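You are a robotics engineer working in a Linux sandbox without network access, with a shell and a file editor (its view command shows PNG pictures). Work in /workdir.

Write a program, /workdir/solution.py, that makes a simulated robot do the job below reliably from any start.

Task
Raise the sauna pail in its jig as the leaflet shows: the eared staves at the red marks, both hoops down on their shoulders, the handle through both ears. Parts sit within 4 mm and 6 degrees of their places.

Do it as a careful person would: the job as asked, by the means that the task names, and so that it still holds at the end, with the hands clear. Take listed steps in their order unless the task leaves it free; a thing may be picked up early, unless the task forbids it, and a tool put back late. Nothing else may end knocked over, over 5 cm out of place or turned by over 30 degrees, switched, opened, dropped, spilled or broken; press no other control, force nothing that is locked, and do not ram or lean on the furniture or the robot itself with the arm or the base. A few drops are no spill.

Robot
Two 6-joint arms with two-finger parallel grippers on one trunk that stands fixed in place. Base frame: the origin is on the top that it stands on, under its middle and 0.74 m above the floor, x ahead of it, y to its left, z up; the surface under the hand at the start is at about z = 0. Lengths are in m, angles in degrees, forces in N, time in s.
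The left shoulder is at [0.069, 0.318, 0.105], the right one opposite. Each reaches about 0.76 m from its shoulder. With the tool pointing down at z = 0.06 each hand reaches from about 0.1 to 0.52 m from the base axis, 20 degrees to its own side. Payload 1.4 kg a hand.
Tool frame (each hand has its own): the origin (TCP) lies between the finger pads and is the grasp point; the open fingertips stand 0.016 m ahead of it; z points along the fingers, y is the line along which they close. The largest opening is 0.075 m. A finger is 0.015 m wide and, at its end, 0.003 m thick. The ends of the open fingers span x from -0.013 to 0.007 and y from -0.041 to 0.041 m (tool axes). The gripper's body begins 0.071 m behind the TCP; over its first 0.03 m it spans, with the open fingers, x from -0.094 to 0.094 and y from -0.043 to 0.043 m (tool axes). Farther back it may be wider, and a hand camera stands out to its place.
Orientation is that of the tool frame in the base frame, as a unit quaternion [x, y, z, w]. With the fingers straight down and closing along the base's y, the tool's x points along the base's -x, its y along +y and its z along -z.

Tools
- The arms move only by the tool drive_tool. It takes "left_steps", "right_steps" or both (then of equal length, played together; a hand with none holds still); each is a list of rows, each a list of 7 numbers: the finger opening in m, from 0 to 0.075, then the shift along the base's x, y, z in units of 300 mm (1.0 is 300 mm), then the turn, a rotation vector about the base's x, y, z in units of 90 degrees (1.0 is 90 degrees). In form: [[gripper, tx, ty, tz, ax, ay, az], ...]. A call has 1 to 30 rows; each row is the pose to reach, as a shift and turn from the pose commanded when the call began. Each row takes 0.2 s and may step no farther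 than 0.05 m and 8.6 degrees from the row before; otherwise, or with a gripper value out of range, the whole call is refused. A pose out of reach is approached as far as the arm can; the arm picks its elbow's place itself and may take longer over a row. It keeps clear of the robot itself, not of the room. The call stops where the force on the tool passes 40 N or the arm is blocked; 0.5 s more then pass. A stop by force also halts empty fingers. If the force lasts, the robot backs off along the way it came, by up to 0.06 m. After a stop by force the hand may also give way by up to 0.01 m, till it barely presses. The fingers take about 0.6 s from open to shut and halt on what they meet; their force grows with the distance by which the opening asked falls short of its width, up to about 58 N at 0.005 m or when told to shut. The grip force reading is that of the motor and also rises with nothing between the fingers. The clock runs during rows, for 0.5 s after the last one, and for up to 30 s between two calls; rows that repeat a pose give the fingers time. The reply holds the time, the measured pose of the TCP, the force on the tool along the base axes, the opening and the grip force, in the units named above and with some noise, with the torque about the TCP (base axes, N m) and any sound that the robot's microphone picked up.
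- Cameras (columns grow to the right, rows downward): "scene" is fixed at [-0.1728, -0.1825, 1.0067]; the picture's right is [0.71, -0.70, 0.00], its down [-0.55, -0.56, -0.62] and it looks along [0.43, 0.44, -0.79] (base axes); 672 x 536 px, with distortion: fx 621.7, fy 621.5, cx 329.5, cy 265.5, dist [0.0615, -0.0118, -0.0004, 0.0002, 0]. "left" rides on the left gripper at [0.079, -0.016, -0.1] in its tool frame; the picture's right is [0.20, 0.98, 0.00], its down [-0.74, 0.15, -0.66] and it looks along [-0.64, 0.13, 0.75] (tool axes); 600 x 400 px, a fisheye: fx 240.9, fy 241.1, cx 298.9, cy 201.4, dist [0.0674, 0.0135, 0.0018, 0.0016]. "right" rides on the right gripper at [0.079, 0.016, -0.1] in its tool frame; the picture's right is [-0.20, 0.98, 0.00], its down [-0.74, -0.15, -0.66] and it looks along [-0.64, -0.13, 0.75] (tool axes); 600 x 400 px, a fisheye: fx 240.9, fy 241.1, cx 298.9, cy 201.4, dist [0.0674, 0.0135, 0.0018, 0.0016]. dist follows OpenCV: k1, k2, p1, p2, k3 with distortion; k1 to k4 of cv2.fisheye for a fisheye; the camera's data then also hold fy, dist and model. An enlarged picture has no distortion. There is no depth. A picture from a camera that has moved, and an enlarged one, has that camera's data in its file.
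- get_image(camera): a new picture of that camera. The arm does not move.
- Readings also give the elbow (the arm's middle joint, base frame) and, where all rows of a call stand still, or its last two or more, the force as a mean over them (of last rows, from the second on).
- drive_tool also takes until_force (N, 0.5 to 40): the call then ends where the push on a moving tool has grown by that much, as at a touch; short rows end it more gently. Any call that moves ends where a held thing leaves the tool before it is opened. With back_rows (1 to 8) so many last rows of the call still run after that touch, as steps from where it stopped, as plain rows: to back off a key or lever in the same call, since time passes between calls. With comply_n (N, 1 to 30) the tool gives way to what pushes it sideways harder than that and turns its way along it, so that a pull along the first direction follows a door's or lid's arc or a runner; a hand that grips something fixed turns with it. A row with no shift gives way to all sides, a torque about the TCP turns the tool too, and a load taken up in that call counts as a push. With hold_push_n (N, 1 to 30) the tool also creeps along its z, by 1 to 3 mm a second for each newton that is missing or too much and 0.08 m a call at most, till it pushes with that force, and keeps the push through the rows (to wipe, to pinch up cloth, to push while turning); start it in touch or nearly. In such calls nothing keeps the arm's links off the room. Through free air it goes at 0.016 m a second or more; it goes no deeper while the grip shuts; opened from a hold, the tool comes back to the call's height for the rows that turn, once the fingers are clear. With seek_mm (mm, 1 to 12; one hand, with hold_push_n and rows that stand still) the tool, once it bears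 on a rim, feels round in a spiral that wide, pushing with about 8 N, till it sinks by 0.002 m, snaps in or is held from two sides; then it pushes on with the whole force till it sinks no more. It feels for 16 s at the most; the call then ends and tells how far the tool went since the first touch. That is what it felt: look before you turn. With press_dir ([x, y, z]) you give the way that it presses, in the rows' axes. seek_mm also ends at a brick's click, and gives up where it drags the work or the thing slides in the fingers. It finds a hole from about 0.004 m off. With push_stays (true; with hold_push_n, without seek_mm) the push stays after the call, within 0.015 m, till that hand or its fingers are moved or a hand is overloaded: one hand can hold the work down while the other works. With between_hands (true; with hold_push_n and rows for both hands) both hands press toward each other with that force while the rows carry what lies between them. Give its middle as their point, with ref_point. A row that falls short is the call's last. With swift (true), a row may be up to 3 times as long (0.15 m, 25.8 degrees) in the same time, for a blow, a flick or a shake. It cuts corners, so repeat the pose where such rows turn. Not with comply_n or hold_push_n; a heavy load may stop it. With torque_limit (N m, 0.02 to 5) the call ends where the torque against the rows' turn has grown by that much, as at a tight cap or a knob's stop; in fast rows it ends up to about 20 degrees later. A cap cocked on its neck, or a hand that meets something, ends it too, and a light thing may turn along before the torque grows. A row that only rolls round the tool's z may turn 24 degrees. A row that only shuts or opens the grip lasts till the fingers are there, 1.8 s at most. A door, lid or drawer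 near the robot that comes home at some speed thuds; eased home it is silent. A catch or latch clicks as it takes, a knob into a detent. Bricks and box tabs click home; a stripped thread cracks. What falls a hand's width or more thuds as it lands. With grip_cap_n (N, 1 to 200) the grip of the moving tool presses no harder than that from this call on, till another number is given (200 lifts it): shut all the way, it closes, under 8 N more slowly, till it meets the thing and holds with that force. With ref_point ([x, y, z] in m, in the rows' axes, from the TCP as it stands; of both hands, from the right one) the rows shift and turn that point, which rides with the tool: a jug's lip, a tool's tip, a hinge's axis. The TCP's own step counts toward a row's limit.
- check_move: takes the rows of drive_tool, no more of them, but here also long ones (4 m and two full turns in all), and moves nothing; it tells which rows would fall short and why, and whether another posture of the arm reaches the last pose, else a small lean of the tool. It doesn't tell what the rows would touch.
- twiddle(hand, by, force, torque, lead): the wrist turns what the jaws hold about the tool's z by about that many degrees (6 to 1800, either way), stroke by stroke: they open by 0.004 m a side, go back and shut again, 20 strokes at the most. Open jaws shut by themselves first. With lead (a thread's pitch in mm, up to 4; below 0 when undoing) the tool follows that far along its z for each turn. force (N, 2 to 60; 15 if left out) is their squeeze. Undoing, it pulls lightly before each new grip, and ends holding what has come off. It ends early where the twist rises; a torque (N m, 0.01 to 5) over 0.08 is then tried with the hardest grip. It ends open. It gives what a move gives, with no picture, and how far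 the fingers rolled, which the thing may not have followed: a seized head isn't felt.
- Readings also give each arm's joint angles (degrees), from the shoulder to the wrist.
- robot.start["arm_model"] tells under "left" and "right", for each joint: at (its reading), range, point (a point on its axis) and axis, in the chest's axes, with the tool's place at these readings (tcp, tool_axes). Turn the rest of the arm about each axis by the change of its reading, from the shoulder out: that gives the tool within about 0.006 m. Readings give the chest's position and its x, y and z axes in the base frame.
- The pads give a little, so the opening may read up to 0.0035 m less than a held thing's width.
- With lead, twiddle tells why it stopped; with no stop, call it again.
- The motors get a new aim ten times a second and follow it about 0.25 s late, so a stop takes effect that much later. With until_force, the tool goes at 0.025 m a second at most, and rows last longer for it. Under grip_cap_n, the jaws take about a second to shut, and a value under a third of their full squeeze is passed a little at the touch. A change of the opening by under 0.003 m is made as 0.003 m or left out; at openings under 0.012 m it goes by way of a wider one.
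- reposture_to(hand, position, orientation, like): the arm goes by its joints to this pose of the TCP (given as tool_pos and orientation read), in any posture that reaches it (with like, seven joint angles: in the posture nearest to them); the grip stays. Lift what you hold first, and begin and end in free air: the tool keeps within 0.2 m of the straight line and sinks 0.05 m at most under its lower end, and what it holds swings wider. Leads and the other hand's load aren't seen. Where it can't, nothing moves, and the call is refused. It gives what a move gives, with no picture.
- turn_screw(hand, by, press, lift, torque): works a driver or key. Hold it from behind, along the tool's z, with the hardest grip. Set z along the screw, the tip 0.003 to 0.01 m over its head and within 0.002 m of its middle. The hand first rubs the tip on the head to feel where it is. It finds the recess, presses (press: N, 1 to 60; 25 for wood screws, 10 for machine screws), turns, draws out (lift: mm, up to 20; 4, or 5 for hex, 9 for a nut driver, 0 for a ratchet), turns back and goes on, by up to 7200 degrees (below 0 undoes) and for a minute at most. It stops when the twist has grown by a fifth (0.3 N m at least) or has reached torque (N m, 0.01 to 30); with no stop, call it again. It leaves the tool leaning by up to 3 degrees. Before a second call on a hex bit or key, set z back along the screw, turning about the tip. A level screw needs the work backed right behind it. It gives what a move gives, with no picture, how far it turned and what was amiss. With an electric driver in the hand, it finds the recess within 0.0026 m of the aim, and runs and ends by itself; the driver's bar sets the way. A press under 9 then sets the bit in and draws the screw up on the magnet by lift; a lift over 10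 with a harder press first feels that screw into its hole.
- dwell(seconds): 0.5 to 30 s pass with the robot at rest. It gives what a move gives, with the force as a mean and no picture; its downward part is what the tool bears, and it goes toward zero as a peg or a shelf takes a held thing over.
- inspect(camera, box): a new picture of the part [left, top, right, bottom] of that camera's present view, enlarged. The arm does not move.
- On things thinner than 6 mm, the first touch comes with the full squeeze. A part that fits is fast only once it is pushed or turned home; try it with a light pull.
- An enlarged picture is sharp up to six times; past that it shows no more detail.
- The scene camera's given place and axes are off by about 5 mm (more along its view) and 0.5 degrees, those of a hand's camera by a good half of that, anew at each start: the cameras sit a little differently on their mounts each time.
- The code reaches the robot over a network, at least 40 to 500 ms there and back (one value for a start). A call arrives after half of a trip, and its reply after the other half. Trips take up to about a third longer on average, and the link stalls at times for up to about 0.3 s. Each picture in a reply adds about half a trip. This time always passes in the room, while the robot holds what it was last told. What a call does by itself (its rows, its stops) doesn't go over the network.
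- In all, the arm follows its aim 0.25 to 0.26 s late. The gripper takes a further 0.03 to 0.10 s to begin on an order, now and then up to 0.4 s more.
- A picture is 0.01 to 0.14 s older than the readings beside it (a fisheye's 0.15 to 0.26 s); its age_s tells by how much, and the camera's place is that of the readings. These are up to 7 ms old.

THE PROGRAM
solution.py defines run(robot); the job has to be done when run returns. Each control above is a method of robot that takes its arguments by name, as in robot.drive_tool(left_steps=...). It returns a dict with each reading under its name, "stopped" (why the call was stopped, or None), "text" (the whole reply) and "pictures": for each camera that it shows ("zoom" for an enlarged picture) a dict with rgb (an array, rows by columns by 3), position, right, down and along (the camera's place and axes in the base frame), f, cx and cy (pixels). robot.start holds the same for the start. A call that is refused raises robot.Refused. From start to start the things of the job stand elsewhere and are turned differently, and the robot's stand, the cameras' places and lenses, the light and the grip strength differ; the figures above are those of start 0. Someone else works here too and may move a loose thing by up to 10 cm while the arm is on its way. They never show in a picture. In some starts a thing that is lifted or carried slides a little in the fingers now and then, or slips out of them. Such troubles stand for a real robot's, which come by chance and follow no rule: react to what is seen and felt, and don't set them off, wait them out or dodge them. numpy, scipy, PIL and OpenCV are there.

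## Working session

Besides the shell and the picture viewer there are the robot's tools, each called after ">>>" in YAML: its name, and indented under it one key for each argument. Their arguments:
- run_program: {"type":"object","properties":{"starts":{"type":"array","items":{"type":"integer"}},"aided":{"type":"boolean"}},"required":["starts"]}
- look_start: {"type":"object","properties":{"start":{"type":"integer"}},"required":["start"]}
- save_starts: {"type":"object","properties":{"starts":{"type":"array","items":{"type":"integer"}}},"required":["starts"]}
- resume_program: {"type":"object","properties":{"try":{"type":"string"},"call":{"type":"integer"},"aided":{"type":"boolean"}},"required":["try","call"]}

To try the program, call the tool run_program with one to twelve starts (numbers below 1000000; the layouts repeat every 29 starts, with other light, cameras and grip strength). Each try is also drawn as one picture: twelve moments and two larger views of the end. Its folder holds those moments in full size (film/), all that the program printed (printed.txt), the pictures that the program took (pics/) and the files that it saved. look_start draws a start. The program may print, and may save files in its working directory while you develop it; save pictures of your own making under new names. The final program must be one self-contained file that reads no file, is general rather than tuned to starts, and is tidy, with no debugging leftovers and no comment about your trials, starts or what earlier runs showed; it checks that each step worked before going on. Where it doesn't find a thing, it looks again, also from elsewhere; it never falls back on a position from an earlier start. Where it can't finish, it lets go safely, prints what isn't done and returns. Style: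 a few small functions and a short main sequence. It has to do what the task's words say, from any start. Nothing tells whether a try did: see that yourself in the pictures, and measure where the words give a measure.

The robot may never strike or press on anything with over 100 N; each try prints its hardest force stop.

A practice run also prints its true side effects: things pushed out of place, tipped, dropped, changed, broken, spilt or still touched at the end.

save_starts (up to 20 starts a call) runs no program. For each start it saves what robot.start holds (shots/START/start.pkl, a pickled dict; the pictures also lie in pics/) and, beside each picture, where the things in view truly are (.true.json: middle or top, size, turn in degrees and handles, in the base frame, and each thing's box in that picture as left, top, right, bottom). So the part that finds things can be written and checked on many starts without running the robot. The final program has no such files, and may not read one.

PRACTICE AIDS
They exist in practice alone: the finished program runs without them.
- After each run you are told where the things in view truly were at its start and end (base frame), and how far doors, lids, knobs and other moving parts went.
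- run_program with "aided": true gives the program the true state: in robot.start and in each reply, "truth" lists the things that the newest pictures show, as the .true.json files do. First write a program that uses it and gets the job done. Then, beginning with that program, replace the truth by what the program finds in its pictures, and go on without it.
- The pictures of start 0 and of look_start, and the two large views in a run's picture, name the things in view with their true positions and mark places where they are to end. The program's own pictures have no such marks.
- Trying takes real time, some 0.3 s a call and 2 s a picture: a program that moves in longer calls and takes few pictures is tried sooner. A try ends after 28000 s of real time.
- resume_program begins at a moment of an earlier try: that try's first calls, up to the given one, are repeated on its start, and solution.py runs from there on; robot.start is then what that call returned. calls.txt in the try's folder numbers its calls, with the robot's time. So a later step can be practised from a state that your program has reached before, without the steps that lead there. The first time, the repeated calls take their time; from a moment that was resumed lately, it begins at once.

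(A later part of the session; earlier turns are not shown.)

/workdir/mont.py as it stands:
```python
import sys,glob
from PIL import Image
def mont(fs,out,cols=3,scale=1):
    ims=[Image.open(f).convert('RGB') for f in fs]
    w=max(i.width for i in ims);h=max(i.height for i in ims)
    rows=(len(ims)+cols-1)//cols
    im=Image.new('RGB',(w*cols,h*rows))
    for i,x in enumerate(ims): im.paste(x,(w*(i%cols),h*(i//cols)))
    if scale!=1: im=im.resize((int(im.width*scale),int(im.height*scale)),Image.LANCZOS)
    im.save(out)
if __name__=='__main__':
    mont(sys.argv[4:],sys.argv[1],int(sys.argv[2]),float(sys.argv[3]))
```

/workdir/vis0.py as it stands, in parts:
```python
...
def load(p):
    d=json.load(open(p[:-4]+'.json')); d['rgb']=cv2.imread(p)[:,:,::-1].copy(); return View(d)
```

```bash
cd /workdir; cat solution.py; cat ana3.py; cat fing2.py; cat ba2.py; ls runs start0/pics; python3 -c "
import json
for t in json.load(open('shots/0/pics/000_scene.true.json')) if True else []: print(t)
" | head -40; ls shots/0/pics
```

```text
import sys; sys.path.insert(0,'/workdir')
from dev import *
def run(robot):
    robot=Rec(robot)
    try: main(robot)
    finally: robot.save()
def main(robot):
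    a=Arm(robot)
    p=a.cmd[:3,3]
    a.joint(tool((p[0],p[1],0.27),0,0,35))
    a.joint(tool((0.3,0.35,0.26),0,0,30))
    a.joint(tool((0.32,0.35,0.12),0,0,0));a.wait(1)
    for wig in (0,1):
      for j in (0,1,2,3):
        q0,_=a.K.ik(a.cmd);e=np.eye(6)[j]*(1 if wig==0 else -1)
        a.rows([a.K.fk(q0+np.radians(2)*e)]*4);a.wait(1);q0=q0+np.radians(2)*e
        P0=a.pose()[:3,3];J=a.K.fk(q0,True)[1][:3]@e;out=[]
        for d in np.arange(1,21)*.05:
            q=q0+np.radians(d)*e
            a.rows(([a.K.fk(q-np.radians(.6)*e)] if wig else [])+[a.K.fk(q)]*2)
            out.append(np.degrees((a.pose()[:3,3]-P0)@J/(J@J)))
        print(wig,j,np.array(out))
    # single steps, with reversals
    for j in (0,1,2,3,4):
        q0,_=a.K.ik(a.cmd);e=np.eye(6)[j];P0=a.pose()[:3,3];J=a.K.fk(q0,True)[1][:3]@e;out=[];out2=[]
        ds=np.array([2,-2,2,-1,1,-1,1,-.8,.8,-.6,.6,-1,-1.3,-1.6,-1.9,0])
        for d in ds:
            a.rows([a.K.fk(q0+np.radians(d)*e)]*2)
            out.append(np.degrees((a.pose()[:3,3]-P0)@J/(J@J)));a.wait(.5);out2.append(np.degrees((a.pose()[:3,3]-P0)@J/(J@J)))
        print(j,np.array(out)-ds);print(j,np.array(out2)-ds)
from dev import *
import sys
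from scipy.optimize import least_squares
def grav(K,q):
    A,J,pt=K.fk(q,True);ax=J[3:].T
    ms=[(1,(pt[1]+pt[2])/2,1.2),(2,(pt[2]+pt[3])/2,.9),(3,(pt[3]+pt[4])/2,.45),(4,(pt[4]+pt[5])/2,.4),(5,A[:3,:3]@[-.035,0,-.09]+A[:3,3],.6)]
    return np.array([sum(np.cross(p-pt[j],[0,0,-9.81*m])@ax[j] for k,p,m in ms if k>=j) for j in range(6)])
Mt=T(Rot.from_matrix([[0.2037,-0.738,-0.6433],[0.979,0.1535,0.1339],[0,-0.657,0.7539]]).as_matrix(),[.079,-.0164,-.1008])
for run in sys.argv[1:]:
    out,K=pickle.load(open(f'runs/{run}/cams.pkl','rb'))
    qs=[]
    for o in out:
        A,J,_=K.fk(o[0],True);J=J[:3];qs.append(o[0]+J.T@np.linalg.solve(J@J.T+np.eye(3)*(.0001/.0006)**2,o[4][:3,3]-A[:3,3]))
    tau=np.array([grav(K,q) for q in qs]);b=np.zeros(6);B=[]
    for i,q in enumerate(qs):
        if i: b=np.clip(b-(q-qs[i-1])/np.radians(.15),-1,1)
        B.append(b.copy())
    B=np.array(B);idx=list(range(0,30,3))+list(range(30,len(out)))
    for mode in (0,2,3,4,5):
        def f(x,raw=False):
            r=[]
            for i in idx:
                dq=x[:6]+(mode>0)*x[12:18]*(tau[i]-tau.mean(0))+(mode>1)*x[18:24]*B[i]+(mode in(3,5))*(x[24:30]*np.sin(qs[i])+x[30:36]*np.cos(qs[i]))
                P=T(rv(np.radians(x[36:39])*(mode>3)),x[39:42]/1000*(mode>3))@K.fk(qs[i]+np.radians(dq))@T(rv(np.radians(x[6:9])),x[9:12]/1000)
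                r.append(diff(out[i][2]@inv(Mt),P))
            r=np.array(r)
            return r if raw else np.r_[(r/[.3,.3,.3,.1,.1,.1]).ravel(),x/3]
        s=least_squares(f,np.zeros(42));r=f(s.x,True)
        print(run,mode,'rms',r.std(0),'max',np.abs(r).max(0))
        if mode in(2,4):print('   off',s.x[:6],'mount',s.x[6:12],'\n   comp',s.x[12:18],'back',s.x[18:24],'base',s.x[36:])
    print(r[10:])
from geo0 import *
from dev import *
import os
Mt=T(Rot.from_matrix([[0.2037,-0.738,-0.6433],[0.979,0.1535,0.1339],[0,-0.657,0.7539]]).as_matrix(),[.079,-.0164,-.1008])
vs=[]
for s in sorted(map(int,os.listdir('shots'))):
    if not os.path.exists(f'shots/{s}/start.pkl'): continue
    st=pickle.load(open(f'shots/{s}/start.pkl','rb'))
    for side in('left','right'):
        vs.append((View(st['pictures'][side]),Mt if side=='left' else np.diag([1,-1,1,1.])@Mt@np.diag([-1,1,1,1.]),s,side))
zo=np.array([13,2,-10,-25,-43]);zi=np.array([12,3,-6,-15])
g=np.r_[[5,6,6,7,7],[41,42,44,50,57.5],[-9,-15,-22,-29],37.5]*1.
def model(g):
    E=[]
    for s in(1,-1):
        E.append(poly(np.c_[g[:5],s*g[5:10],zo]/1000,8,False));E.append(poly(np.c_[g[10:14],np.full(4,s*g[14]),zi]/1000,8,False))
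    return np.vstack(E)
X=np.zeros((len(vs),6))
for w in (14,14,10,8,5,4,3,2,2,2):
    E=model(g);dE=np.array([(model(g+np.eye(15)[k]*.01)-E)[:,:3]/.01 for k in range(15)])
    Hg=np.eye(15)/5**2;bg=np.zeros(15);keep=[];res=[]
    for i,(v,M,s,side) in enumerate(vs):
        C=nudge(M,X[i],M[:3,3]);u,n,d=normals(v,E,C);o,st=search(v,u,n,d,w)
        Jc=np.stack([((v.proj(E[:,:3],nudge(C,np.eye(6)[k]*1e-5,C[:3,3]))-u)*n).sum(1)/1e-5 for k in range(6)],1)
        Jg=np.stack([((v.proj(E[:,:3]+dE[k]*.01,C)-u)*n).sum(1)/.01 for k in range(15)],1)
        Pi=np.diag(1/np.r_[[.0022]*3,[.003]*3]**2);x=np.zeros(6)
        for it in range(5):
            r=o-Jc@x;W=(st>.1)/(1+(r/(w/4))**2)/.3;A=Jc.T@(Jc*W[:,None])+Pi;b=Jc.T@(W*o)-Pi@X[i];x=np.linalg.solve(A,b)
        B=Jc.T@(Jg*W[:,None]);Hg+=Jg.T@(Jg*W[:,None])-B.T@np.linalg.solve(A,B);bg+=Jg.T@(W*o)-B.T@x;keep.append((A,b,B));res.append(np.median(np.abs(r)))
    dg=np.linalg.solve(Hg,bg)*(w<14);g=g+dg
    for i,(A,b,B) in enumerate(keep): X[i]+=np.linalg.solve(A,b-B@dg)
    print(w,np.mean(res),g)
Y=X*[1e3,1e3,1e3,57.3,57.3,57.3];print(Y[0::2].mean(0),Y[1::2].mean(0),Y.std(0))
for y,(v,M,s,side) in zip(Y,vs):
    if s in(2,10) and side=='left': print(s,y)
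from geo0 import *
import pickle
np.set_printoptions(precision=2,suppress=True,linewidth=200)
g0,C=pickle.load(open('ba1.pkl','rb'))
def fitp(views,fn,g,ws,name):
    keys=list(g)
    for w in ws:
        E,S=fn(g);ob=[]
        for v,c in views:
            i=visible(v,E,S,c);u,n,d=normals(v,E[i],c);o,st=search(v,u,n,d,w);k=st>.03
            ob.append((v,c,i[k],u[k]+n[k]*o[k,None],n[k]))
        dE=np.array([(fn({**g,k:g[k]+1e-4})[0]-E)[:,:3]/1e-4 for k in keys])
        f=lambda x:np.r_[np.concatenate([((v.proj((E[:,:3]+np.tensordot(x,dE,1))[i],c)-t)*n).sum(1) for v,c,i,t,n in ob]),x/.003]
        r=least_squares(f,np.zeros(len(keys)),loss='cauchy',f_scale=w/4,x_scale=.001);g={k:g[k]+d for k,d in zip(keys,r.x)}
    print(name,np.median(np.abs(r.fun)).round(2),{k:round(float(g[k])*1000,2) for k in keys})
    E,S=fn(g);return [draw(v,E,S,c) for v,c in views]
def cyl(R,z0,z1,M=np.eye(4)): return hull([(R*np.cos(a),R*np.sin(a),z) for a in np.radians(np.arange(0,360,15)) for z in(z0,z1)],M)
def ringS(Ri,Ro,z0,z1,M): return [hull([(R*np.cos(a),R*np.sin(a),z) for R in(Ri+.0004,Ro) for a in np.radians([10*k,10*k+10]) for z in(z0,z1)],M) for k in range(36)]
def bottom(g):
    M=T(Rz(-85-90+np.degrees(g['yaw']*10)),(g['x'],g['y'],0));r=g['A']/np.cos(np.pi/10);a=np.radians(np.arange(10)*36+18)
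    P=lambda z:np.c_[r*np.cos(a),r*np.sin(a),np.full(10,z)]
    return xf(M,np.vstack([poly(P(g['t'])),poly(P(0)),arc(g['kr'],.049,n=24),arc(g['kr'],g['t'],n=24)])),[hull(np.vstack([P(-.01),P(g['t'])]),M),cyl(g['kr'],0,.049,M)]
ims=[]
ims+=fitp([(load('runs/004_start10/pics/009_zoom.png'),C[0])],bottom,dict(x=.575,y=.64,yaw=np.radians(18)/10,A=.0655,t=.010,kr=.01),[14,14,10,6,4,3,3],'bottom')
def hoop(g):
    M=T(p=(g['x'],g['y'],0));return xf(M,np.vstack([arc(g[R],z) for R in('Ri','Ro') for z in (0,g['h'])])),ringS(g['Ri'],g['Ro'],-.01,g['h'],M)
ims+=fitp([(load('runs/005_start5/pics/008_zoom.png'),C[1])],hoop,dict(x=.327,y=.042,Ri=.0755,Ro=.078,h=.014),[10,6,4,3,3],'narrow')
def ear(g):
    M=T(Rz(180),(.434+g0['sc']+g['dx'],.18+g['dy'],.006));A=.066;c=arc(g['er'],0,n=24)
    E=[seg((x,s*g['ew'],.128),(x,s*g['ew'],.17),10) for s in(1,-1) for x in(A+g['e0'],A+g['e1'])]+[np.c_[np.full(24,A+g['e1']),c[:,0],c[:,1]+g['eh'],0*c[:,0],c[:,3],c[:,4]]]
    E+=[seg((A,s*.0213,.04),(A,s*.0213,.12),10) for s in(1,-1)]
    E+=[arc(g[R],g[z],-15,15,10) for R,z in(('R2','Ha'),('R3','Hb'),('R1','Hc'),('R2','Hd'),('R3','He'))]
    return xf(M,np.vstack(E)),[hull(box(A+g['e0'],A+g['e1'],-g['ew'],g['ew'],.125,.187),M),hull(box(A,A+.005,-.0213,.0213,0,.125),M)]
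ims+=fitp([(load('runs/005_start5/pics/004_zoom.png'),C[1]),(load('runs/005_start5/pics/003_zoom.png'),C[1]),(load('runs/004_start10/pics/007_zoom.png'),C[0])],ear,dict(dx=0,dy=0,er=.0085,ew=.016,e0=-.001,e1=.007,eh=.168,R1=.0807,R2=.0776,R3=.0744,Ha=.092,Hb=.094,Hc=.032,Hd=.034,He=.123),[5,4,3,3],'ear')[:1]
cv2.imwrite('v/a.png',np.hstack(ims))
v=load('runs/005_start5/pics/001_zoom.png');w=load('runs/005_start5/pics/004_zoom.png')
f=lambda im:cv2.resize(im[:,:,::-1],None,fx=4,fy=4,interpolation=cv2.INTER_CUBIC)
cv2.imwrite('v/b.png',np.hstack([f(v.rgb[40:270,320:450]),f(v.rgb[260:490,320:460]),f(w.rgb[100:330,330:460])]))
runs:
003_start10
004_start10
005_start5
006_start10
007_start10
007_start2
008_start10

start0/pics:
000_left.json
000_left.png
000_right.json
000_right.png
000_scene.json
000_scene.png
time_s
things
000_left.json
000_left.png
000_left.true.json
000_right.json
000_right.png
000_right.true.json
000_scene.json
000_scene.png
000_scene.true.json
```

View /workdir/start0/pics/000_scene.png

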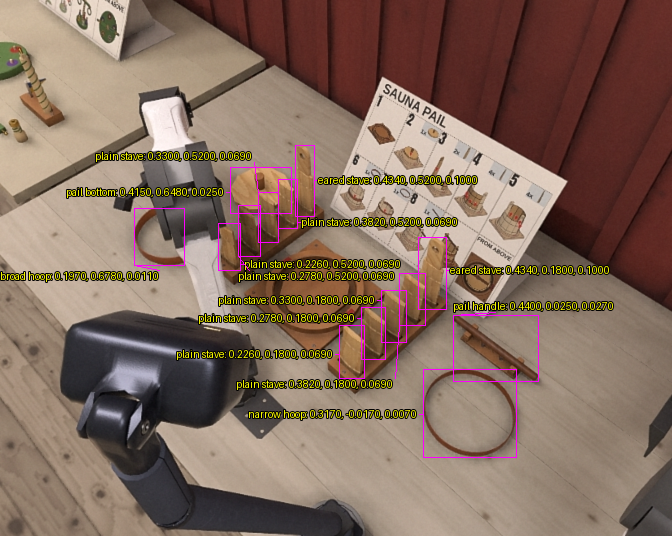

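```bash
cd /workdir; python3 -c "
import json,pickle
for t in json.load(open('shots/0/pics/000_scene.true.json'))['things']: print(t)
s=pickle.load(open('shots/0/start.pkl','rb'))
print(s.keys()); print(s['arm_model']['left']); print(s['text'][:1500])
"; tail -30 runs/008_start10/printed.txt | cut -c1-250; ls runs/008_start10
```

```text
{'name': 'pail bottom', 'centre': [0.415, 0.648, 0.025], 'size': [0.131, 0.138, 0.05], 'yaw': -98.0, 'tilt': 0, 'foot_top_z': [0.0, 0.05], 'box': [230, 167, 291, 213]}
{'name': 'plain stave', 'centre': [0.226, 0.52, 0.069], 'size': [0.05, 0.015, 0.125], 'yaw': -90.0, 'tilt': 0, 'foot_top_z': [0.006, 0.131], 'box': [218, 223, 240, 270]}
{'name': 'plain stave', 'centre': [0.278, 0.52, 0.069], 'size': [0.05, 0.015, 0.125], 'yaw': -90.0, 'tilt': 0, 'foot_top_z': [0.006, 0.131], 'box': [238, 205, 260, 256]}
{'name': 'plain stave', 'centre': [0.33, 0.52, 0.069], 'size': [0.05, 0.015, 0.125], 'yaw': -90.0, 'tilt': 0, 'foot_top_z': [0.006, 0.131], 'box': [258, 192, 278, 242]}
{'name': 'plain stave', 'centre': [0.382, 0.52, 0.069], 'size': [0.05, 0.015, 0.125], 'yaw': -90.0, 'tilt': 0, 'foot_top_z': [0.006, 0.131], 'box': [278, 179, 297, 228]}
{'name': 'eared stave', 'centre': [0.434, 0.52, 0.1], 'size': [0.05, 0.015, 0.187], 'yaw': -90.0, 'tilt': 0, 'foot_top_z': [0.006, 0.193], 'box': [295, 145, 314, 216]}
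{'name': 'plain stave', 'centre': [0.226, 0.18, 0.069], 'size': [0.05, 0.015, 0.125], 'yaw': -90.0, 'tilt': 0, 'foot_top_z': [0.006, 0.131], 'box': [339, 325, 364, 378]}
{'name': 'plain stave', 'centre': [0.278, 0.18, 0.069], 'size': [0.05, 0.015, 0.125], 'yaw': -90.0, 'tilt': 0, 'foot_top_z': [0.006, 0.131], 'box': [361, 307, 385, 359]}
{'name': 'plain stave', 'centre': [0.33, 0.18, 0.069], 'size': [0.05, 0.015, 0.125], 'yaw': -90.0, 'tilt': 0, 'foot_top_z': [0.006, 0.131], 'box': [381, 290, 406, 342]}
{'name': 'plain stave', 'centre': [0.382, 0.18, 0.069], 'size': [0.05, 0.015, 0.125], 'yaw': -90.0, 'tilt': 0, 'foot_top_z': [0.006, 0.131], 'box': [399, 273, 425, 325]}
{'name': 'eared stave', 'centre': [0.434, 0.18, 0.1], 'size': [0.05, 0.015, 0.187], 'yaw': -90.0, 'tilt': 0, 'foot_top_z': [0.006, 0.193], 'box': [418, 237, 446, 309]}
{'name': 'broad hoop', 'centre': [0.197, 0.678, 0.011], 'size': [0.163, 0.162, 0.022], 'yaw': -104.0, 'tilt': 0, 'foot_top_z': [0.0, 0.022], 'box': [134, 208, 184, 265]}
{'name': 'narrow hoop', 'centre': [0.317, -0.017, 0.007], 'size': [0.156, 0.155, 0.014], 'yaw': -92.0, 'tilt': 0, 'foot_top_z': [0.0, 0.014], 'box': [423, 369, 516, 457]}
{'name': 'pail handle', 'centre': [0.44, 0.025, 0.027], 'size': [0.18, 0.014, 0.014], 'yaw': -90.0, 'tilt': 0, 'foot_top_z': [0.02, 0.034], 'box': [453, 315, 538, 381]}
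{'name': 'new leather', 'centre': [0.3, -0.365, 0.008], 'size': [0.051, 0.051, 0.016], 'yaw': -90.0, 'tilt': 0, 'foot_top_z': [0.0, 0.016]}
{'name': 'new leather', 'centre': [0.25, -0.44, 0.008], 'size': [0.051, 0.051, 0.016], 'yaw': -90.0, 'tilt': 0, 'foot_top_z': [0.0, 0.016]}
dict_keys(['stopped', 'text', 't', 'left_tool_pos', 'left_orientation', 'left_contact_force', 'left_moment', 'left_opening', 'left_grip_force', 'left_joint angles', 'left_elbow', 'right_tool_pos', 'right_orientation', 'right_contact_force', 'right_moment', 'right_opening', 'right_grip_force', 'right_joint angles', 'right_elbow', 'chest position', 'chest axes', 'pictures', 'arm_model'])
{'at': [-62.45, 20.98, 0.0, 82.19, 76.24, 90.17, -61.44], 'range': [[-148.0, 173.0], [-88.0, 118.0], [0.0, 0.0], [2.0, 175.0], [-88.0, 88.0], [2.0, 178.0], [-118.0, 118.0]], 'point': [[0.06, 0.3, -0.0409], [0.0693, 0.3177, 0.0], [0.0693, 0.3177, 0.0], [0.113, 0.4015, 0.2465], [0.2297, 0.6251, 0.2492], [0.2483, 0.6608, 0.1756], [0.2301, 0.6262, 0.1399]], 'axis': [[0.0, 0.0, -1.0], [-0.8866, 0.4626, 0.0], [0.0, 0.0, 0.0], [-0.8866, 0.4626, 0.0], [-0.8866, 0.4626, 0.0], [0.4625, 0.8865, 0.0105], [-0.0023, -0.0106, 0.9999]], 'slides': [False, False, False, False, False, False, False], 'tcp': [0.1864, 0.6268, 0.0088], 'tool_axes': [[-0.9998, -0.0176, -0.0025], [-0.0176, 0.9998, 0.0106], [0.0023, 0.0106, -0.9999]]}
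t: 0.0
left_tool_pos: [0.1864, 0.6268, 0.1138]
left_orientation: [-0.009, 1.0, 0.005, 0.001]
left_contact_force: [0.2, 1.1, 0.2]
left_moment: [0.03, 0.01, -0.01]
left_opening: 0.075
left_grip_force: 0.0
left_joint angles: [-62.4, 21.0, 0.0, 82.2, 76.2, 90.2, -61.4]
left_elbow: [0.113, 0.402, 0.352]
right_tool_pos: [0.3984, -0.2947, 0.1222]
right_orientation: [0.002, 1.0, 0.004, -0.009]
right_contact_force: [-0.7, -0.4, 0.1]
right_moment: [-0.01, -0.01, 0.01]
right_opening: 0.075
right_grip_force: 0.0
right_joint angles: [0.5, 25.9, 0.0, 73.5, 81.6, 89.5, 0.8]
right_elbow: [0.1949, -0.299, 0.3428]
chest position: [-0.0001, -0.0, 0.1048]
chest axes: [[1.0, 0.0, 0.0], [0.0, 1.0, 0.0], [0.0, 0.0, 1.0]]
0 0 [0.   0.02 0.03 0.03 0.05 0.05 0.06 0.06 0.09 0.11 0.28 0.31 0.31 0.33 0.33 0.41 0.41 0.5  0.52 0.52]
0 1 [-0.    0.02  0.05  0.23  0.47  0.56  0.8   0.8   0.84  0.84  0.87  1.1   1.12  1.12  1.19  1.22  1.22  1.26  1.29  1.31]
0 2 [0.01 0.12 0.14 0.16 0.17 0.2  0.21 0.23 0.27 0.33 0.35 0.38 0.4  0.56 0.59 0.65 0.67 0.73 0.74 0.76]
0 3 [0.04 0.06 0.05 0.21 0.23 0.41 0.42 0.58 0.61 0.63 0.63 0.74 0.77 0.79 1.03 1.06 1.06 1.07 1.31 1.37]
1 0 [-0.01 -0.01 -0.05 -0.05  0.16  0.16  0.25  0.38  0.38  0.38  0.38  0.4   0.5   0.5   0.5   0.52  0.81  0.84  0.81  0.84]
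1 1 [0.1  0.13 0.13 0.57 0.57 0.6  0.63 0.63 0.63 0.65 0.68 0.68 0.91 1.05 1.25 1.25 1.28 1.31 1.31 1.33]
1 2 [0.27 0.3  0.31 0.31 0.5  0.75 0.96 1.01 1.01 1.01 1.04 1.05 1.05 1.06 1.11 1.15 1.16 1.17 1.21 1.24]
1 3 [0.18 0.2  0.27 0.28 0.26 0.42 0.45 0.69 0.77 0.91 1.01 0.97 0.99 1.08 1.18 1.27 1.31 1.31 1.35 1.31]
0 [-0.2   0.59 -0.29  0.43 -0.36  0.38 -0.37  0.65 -0.11  0.65 -0.15  0.32  0.51  0.45  0.26 -0.35]
0 [-0.18  0.57 -0.29  0.43 -0.35  0.36 -0.37  0.6  -0.09  0.65 -0.15  0.32  0.49  0.43  0.05 -0.33]
1 [-1.33 -0.06 -1.07  0.39 -1.17  0.55 -1.33  0.35 -1.13  0.2  -0.95  0.56  0.84  0.34  0.62 -1.21]
1 [-1.33 -0.06 -1.07  0.36 -1.17  0.55 -1.35  0.33 -1.13  0.21 -0.95  0.54  0.81  0.34  0.59 -1.21]
2 [-0.95  0.26 -0.74  0.73 -0.74  0.9  -0.79  0.98 -0.5   0.98 -0.14  0.98  1.04  1.13  1.14 -0.35]
2 [-0.83  0.24 -0.73  0.61 -0.68  0.88 -0.77  0.95 -0.39  0.97 -0.12  0.95  1.01  1.1   1.11 -0.35]
3 [-0.87  0.72 -0.48  0.65 -0.61  0.71 -0.43  0.57 -0.42  0.5  -0.59  0.72  0.98  0.75  0.71 -0.38]
3 [-0.75  0.67 -0.37  0.6  -0.57  0.69 -0.31  0.54 -0.4   0.5  -0.59  0.7   0.98  0.74  0.72 -0.36]
4 [-0.88  0.79 -0.61  0.72 -0.75  0.78 -0.59  0.97 -0.26  0.77 -0.21  0.74  0.74  0.78  0.76 -0.56]
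4 [-0.88  0.7  -0.53  0.69 -0.5   0.74 -0.52  0.97 -0.26  0.77 -0.21  0.67  0.74  0.75  0.76 -0.56]
calls.txt
film
film.png
log.pkl
pics
printed.txt
solution.py
```

```bash
cd /workdir; python3 ana3.py 007_start10 007_start2 2>&1 | grep -v '^ \[' | cut -c1-220; ls runs/004_start10/pics runs/005_start5/pics | tr '\n' ' '; ls v
```

```text
007_start10 0 rms [1.15 0.8  0.49 0.3  0.15 0.18] max [3.99 1.75 1.41 0.8  0.3  0.41]
007_start10 2 rms [0.91 0.66 0.39 0.2  0.13 0.06] max [2.8  1.63 1.18 0.58 0.36 0.14]
   off [-1.18 -0.53 -1.02  0.84 -1.41  1.1 ] mount [ 0.11  0.06 -0.81 -0.32 -0.38  3.85] 
   comp [-0.    0.04  0.5   0.4   3.47 -0.53] back [ 0.14  0.   -0.02  0.08  0.11  0.08] base [0. 0. 0. 0. 0. 0.]
007_start10 3 rms [0.72 0.56 0.35 0.17 0.09 0.1 ] max [2.02 1.57 1.06 0.48 0.23 0.3 ]
007_start10 4 rms [0.21 0.26 0.18 0.05 0.07 0.06] max [0.59 0.93 0.38 0.13 0.16 0.16]
   off [-0.29  0.43 -0.3   0.18 -1.4   1.31] mount [-0.04 -0.14 -1.44 -0.59  0.17 -1.3 ] 
   comp [-0.    0.04 -0.06  0.43  1.78  0.36] back [ 0.16  0.03 -0.01  0.05  0.07  0.06] base [ 0.1  -0.91  0.02  0.9   3.95 -3.49]
007_start10 5 rms [0.19 0.24 0.14 0.05 0.07 0.05] max [0.59 0.92 0.26 0.14 0.14 0.16]
[[ 0.31 -0.02  0.02  0.01 -0.09  0.01]
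007_start2 0 rms [0.6  0.87 0.9  0.29 0.14 0.19] max [1.83 2.41 2.13 0.89 0.45 0.42]
007_start2 2 rms [0.48 0.87 0.64 0.22 0.12 0.09] max [0.99 2.67 1.56 0.8  0.26 0.21]
   off [-0.77 -1.26 -0.75  0.65 -1.78 -2.14] mount [-0.07 -0.18  0.13 -3.17  2.61 10.04] 
   comp [-0.    0.09  0.49  0.17  3.03 -0.65] back [0.1  0.01 0.01 0.08 0.08 0.04] base [0. 0. 0. 0. 0. 0.]
007_start2 3 rms [0.36 0.44 0.49 0.19 0.08 0.17] max [0.98 1.45 1.43 0.64 0.17 0.57]
007_start2 4 rms [0.19 0.24 0.24 0.07 0.06 0.08] max [0.46 0.77 0.58 0.17 0.17 0.16]
   off [-0.06  0.68 -0.11 -0.77 -1.68 -1.99] mount [-0.16 -0.38 -0.04 -2.86  2.64  1.97] 
   comp [ 0.    0.03 -0.18  0.35  1.78  0.87] back [0.15 0.03 0.   0.05 0.07 0.04] base [ 0.07 -1.11  0.37  0.03  0.12 -3.13]
007_start2 5 rms [0.18 0.23 0.19 0.07 0.06 0.07] max [0.42 0.75 0.54 0.17 0.14 0.17]
[[ 0.2   0.06  0.16  0.08 -0.01 -0.1 ]
runs/004_start10/pics: 000_left.json 000_left.png 000_right.json 000_right.png 000_scene.json 000_scene.png 001_scene.json 001_scene.png 002_zoom.json 002_zoom.png 003_zoom.json 003_zoom.png 004_zoom.json 004_zoom.png 005_zoom.json 005_zoom.png 006_zoom.json 006_zoom.png 007_zoom.json 007_zoom.png 008_zoom.json 008_zoom.png 009_zoom.json 009_zoom.png  runs/005_start5/pics: 000_left.json 000_left.png 000_right.json 000_right.png 000_scene.json 000_scene.png 001_zoom.json 001_zoom.png 002_zoom.json 002_zoom.png 003_zoom.json 003_zoom.png 004_zoom.json 004_zoom.png 005_zoom.json 005_zoom.png 006_zoom.json 006_zoom.png 007_zoom.json 007_zoom.png 008_zoom.json 008_zoom.png 012_zoom.json 012_zoom.png 013_left.json 013_left.png a.png
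b.png
m0.png
m1.png
m2.png
z0.png
z4.png
```

```bash
cd /workdir; ls runs/007_start10/pics | wc -l; python3 mont.py v/a.png 2 1 runs/007_start10/pics/001_left.png runs/007_start10/pics/035_left.png runs/007_start2/pics/040_left.png runs/007_start2/pics/033_left.png
```

```text
106Traceback (most recent call last):
  File "/workdir/mont.py", line 12, in <module>
    mont(sys.argv[4:],sys.argv[1],int(sys.argv[2]),float(sys.argv[3]))
    ~~~~^^^^^^^^^^^^^^^^^^^^^^^^^^^^^^^^^^^^^^^^^^^^^^^^^^^^^^^^^^^^^^
  File "/workdir/mont.py", line 4, in mont
    ims=[Image.open(f).convert('RGB') for f in fs]
         ~~~~~~~~~~^^^
    fp = builtins.open(filename, "rb")
FileNotFoundError: [Errno 2] No such file or directory: 'runs/007_start10/pics/001_left.png'
```

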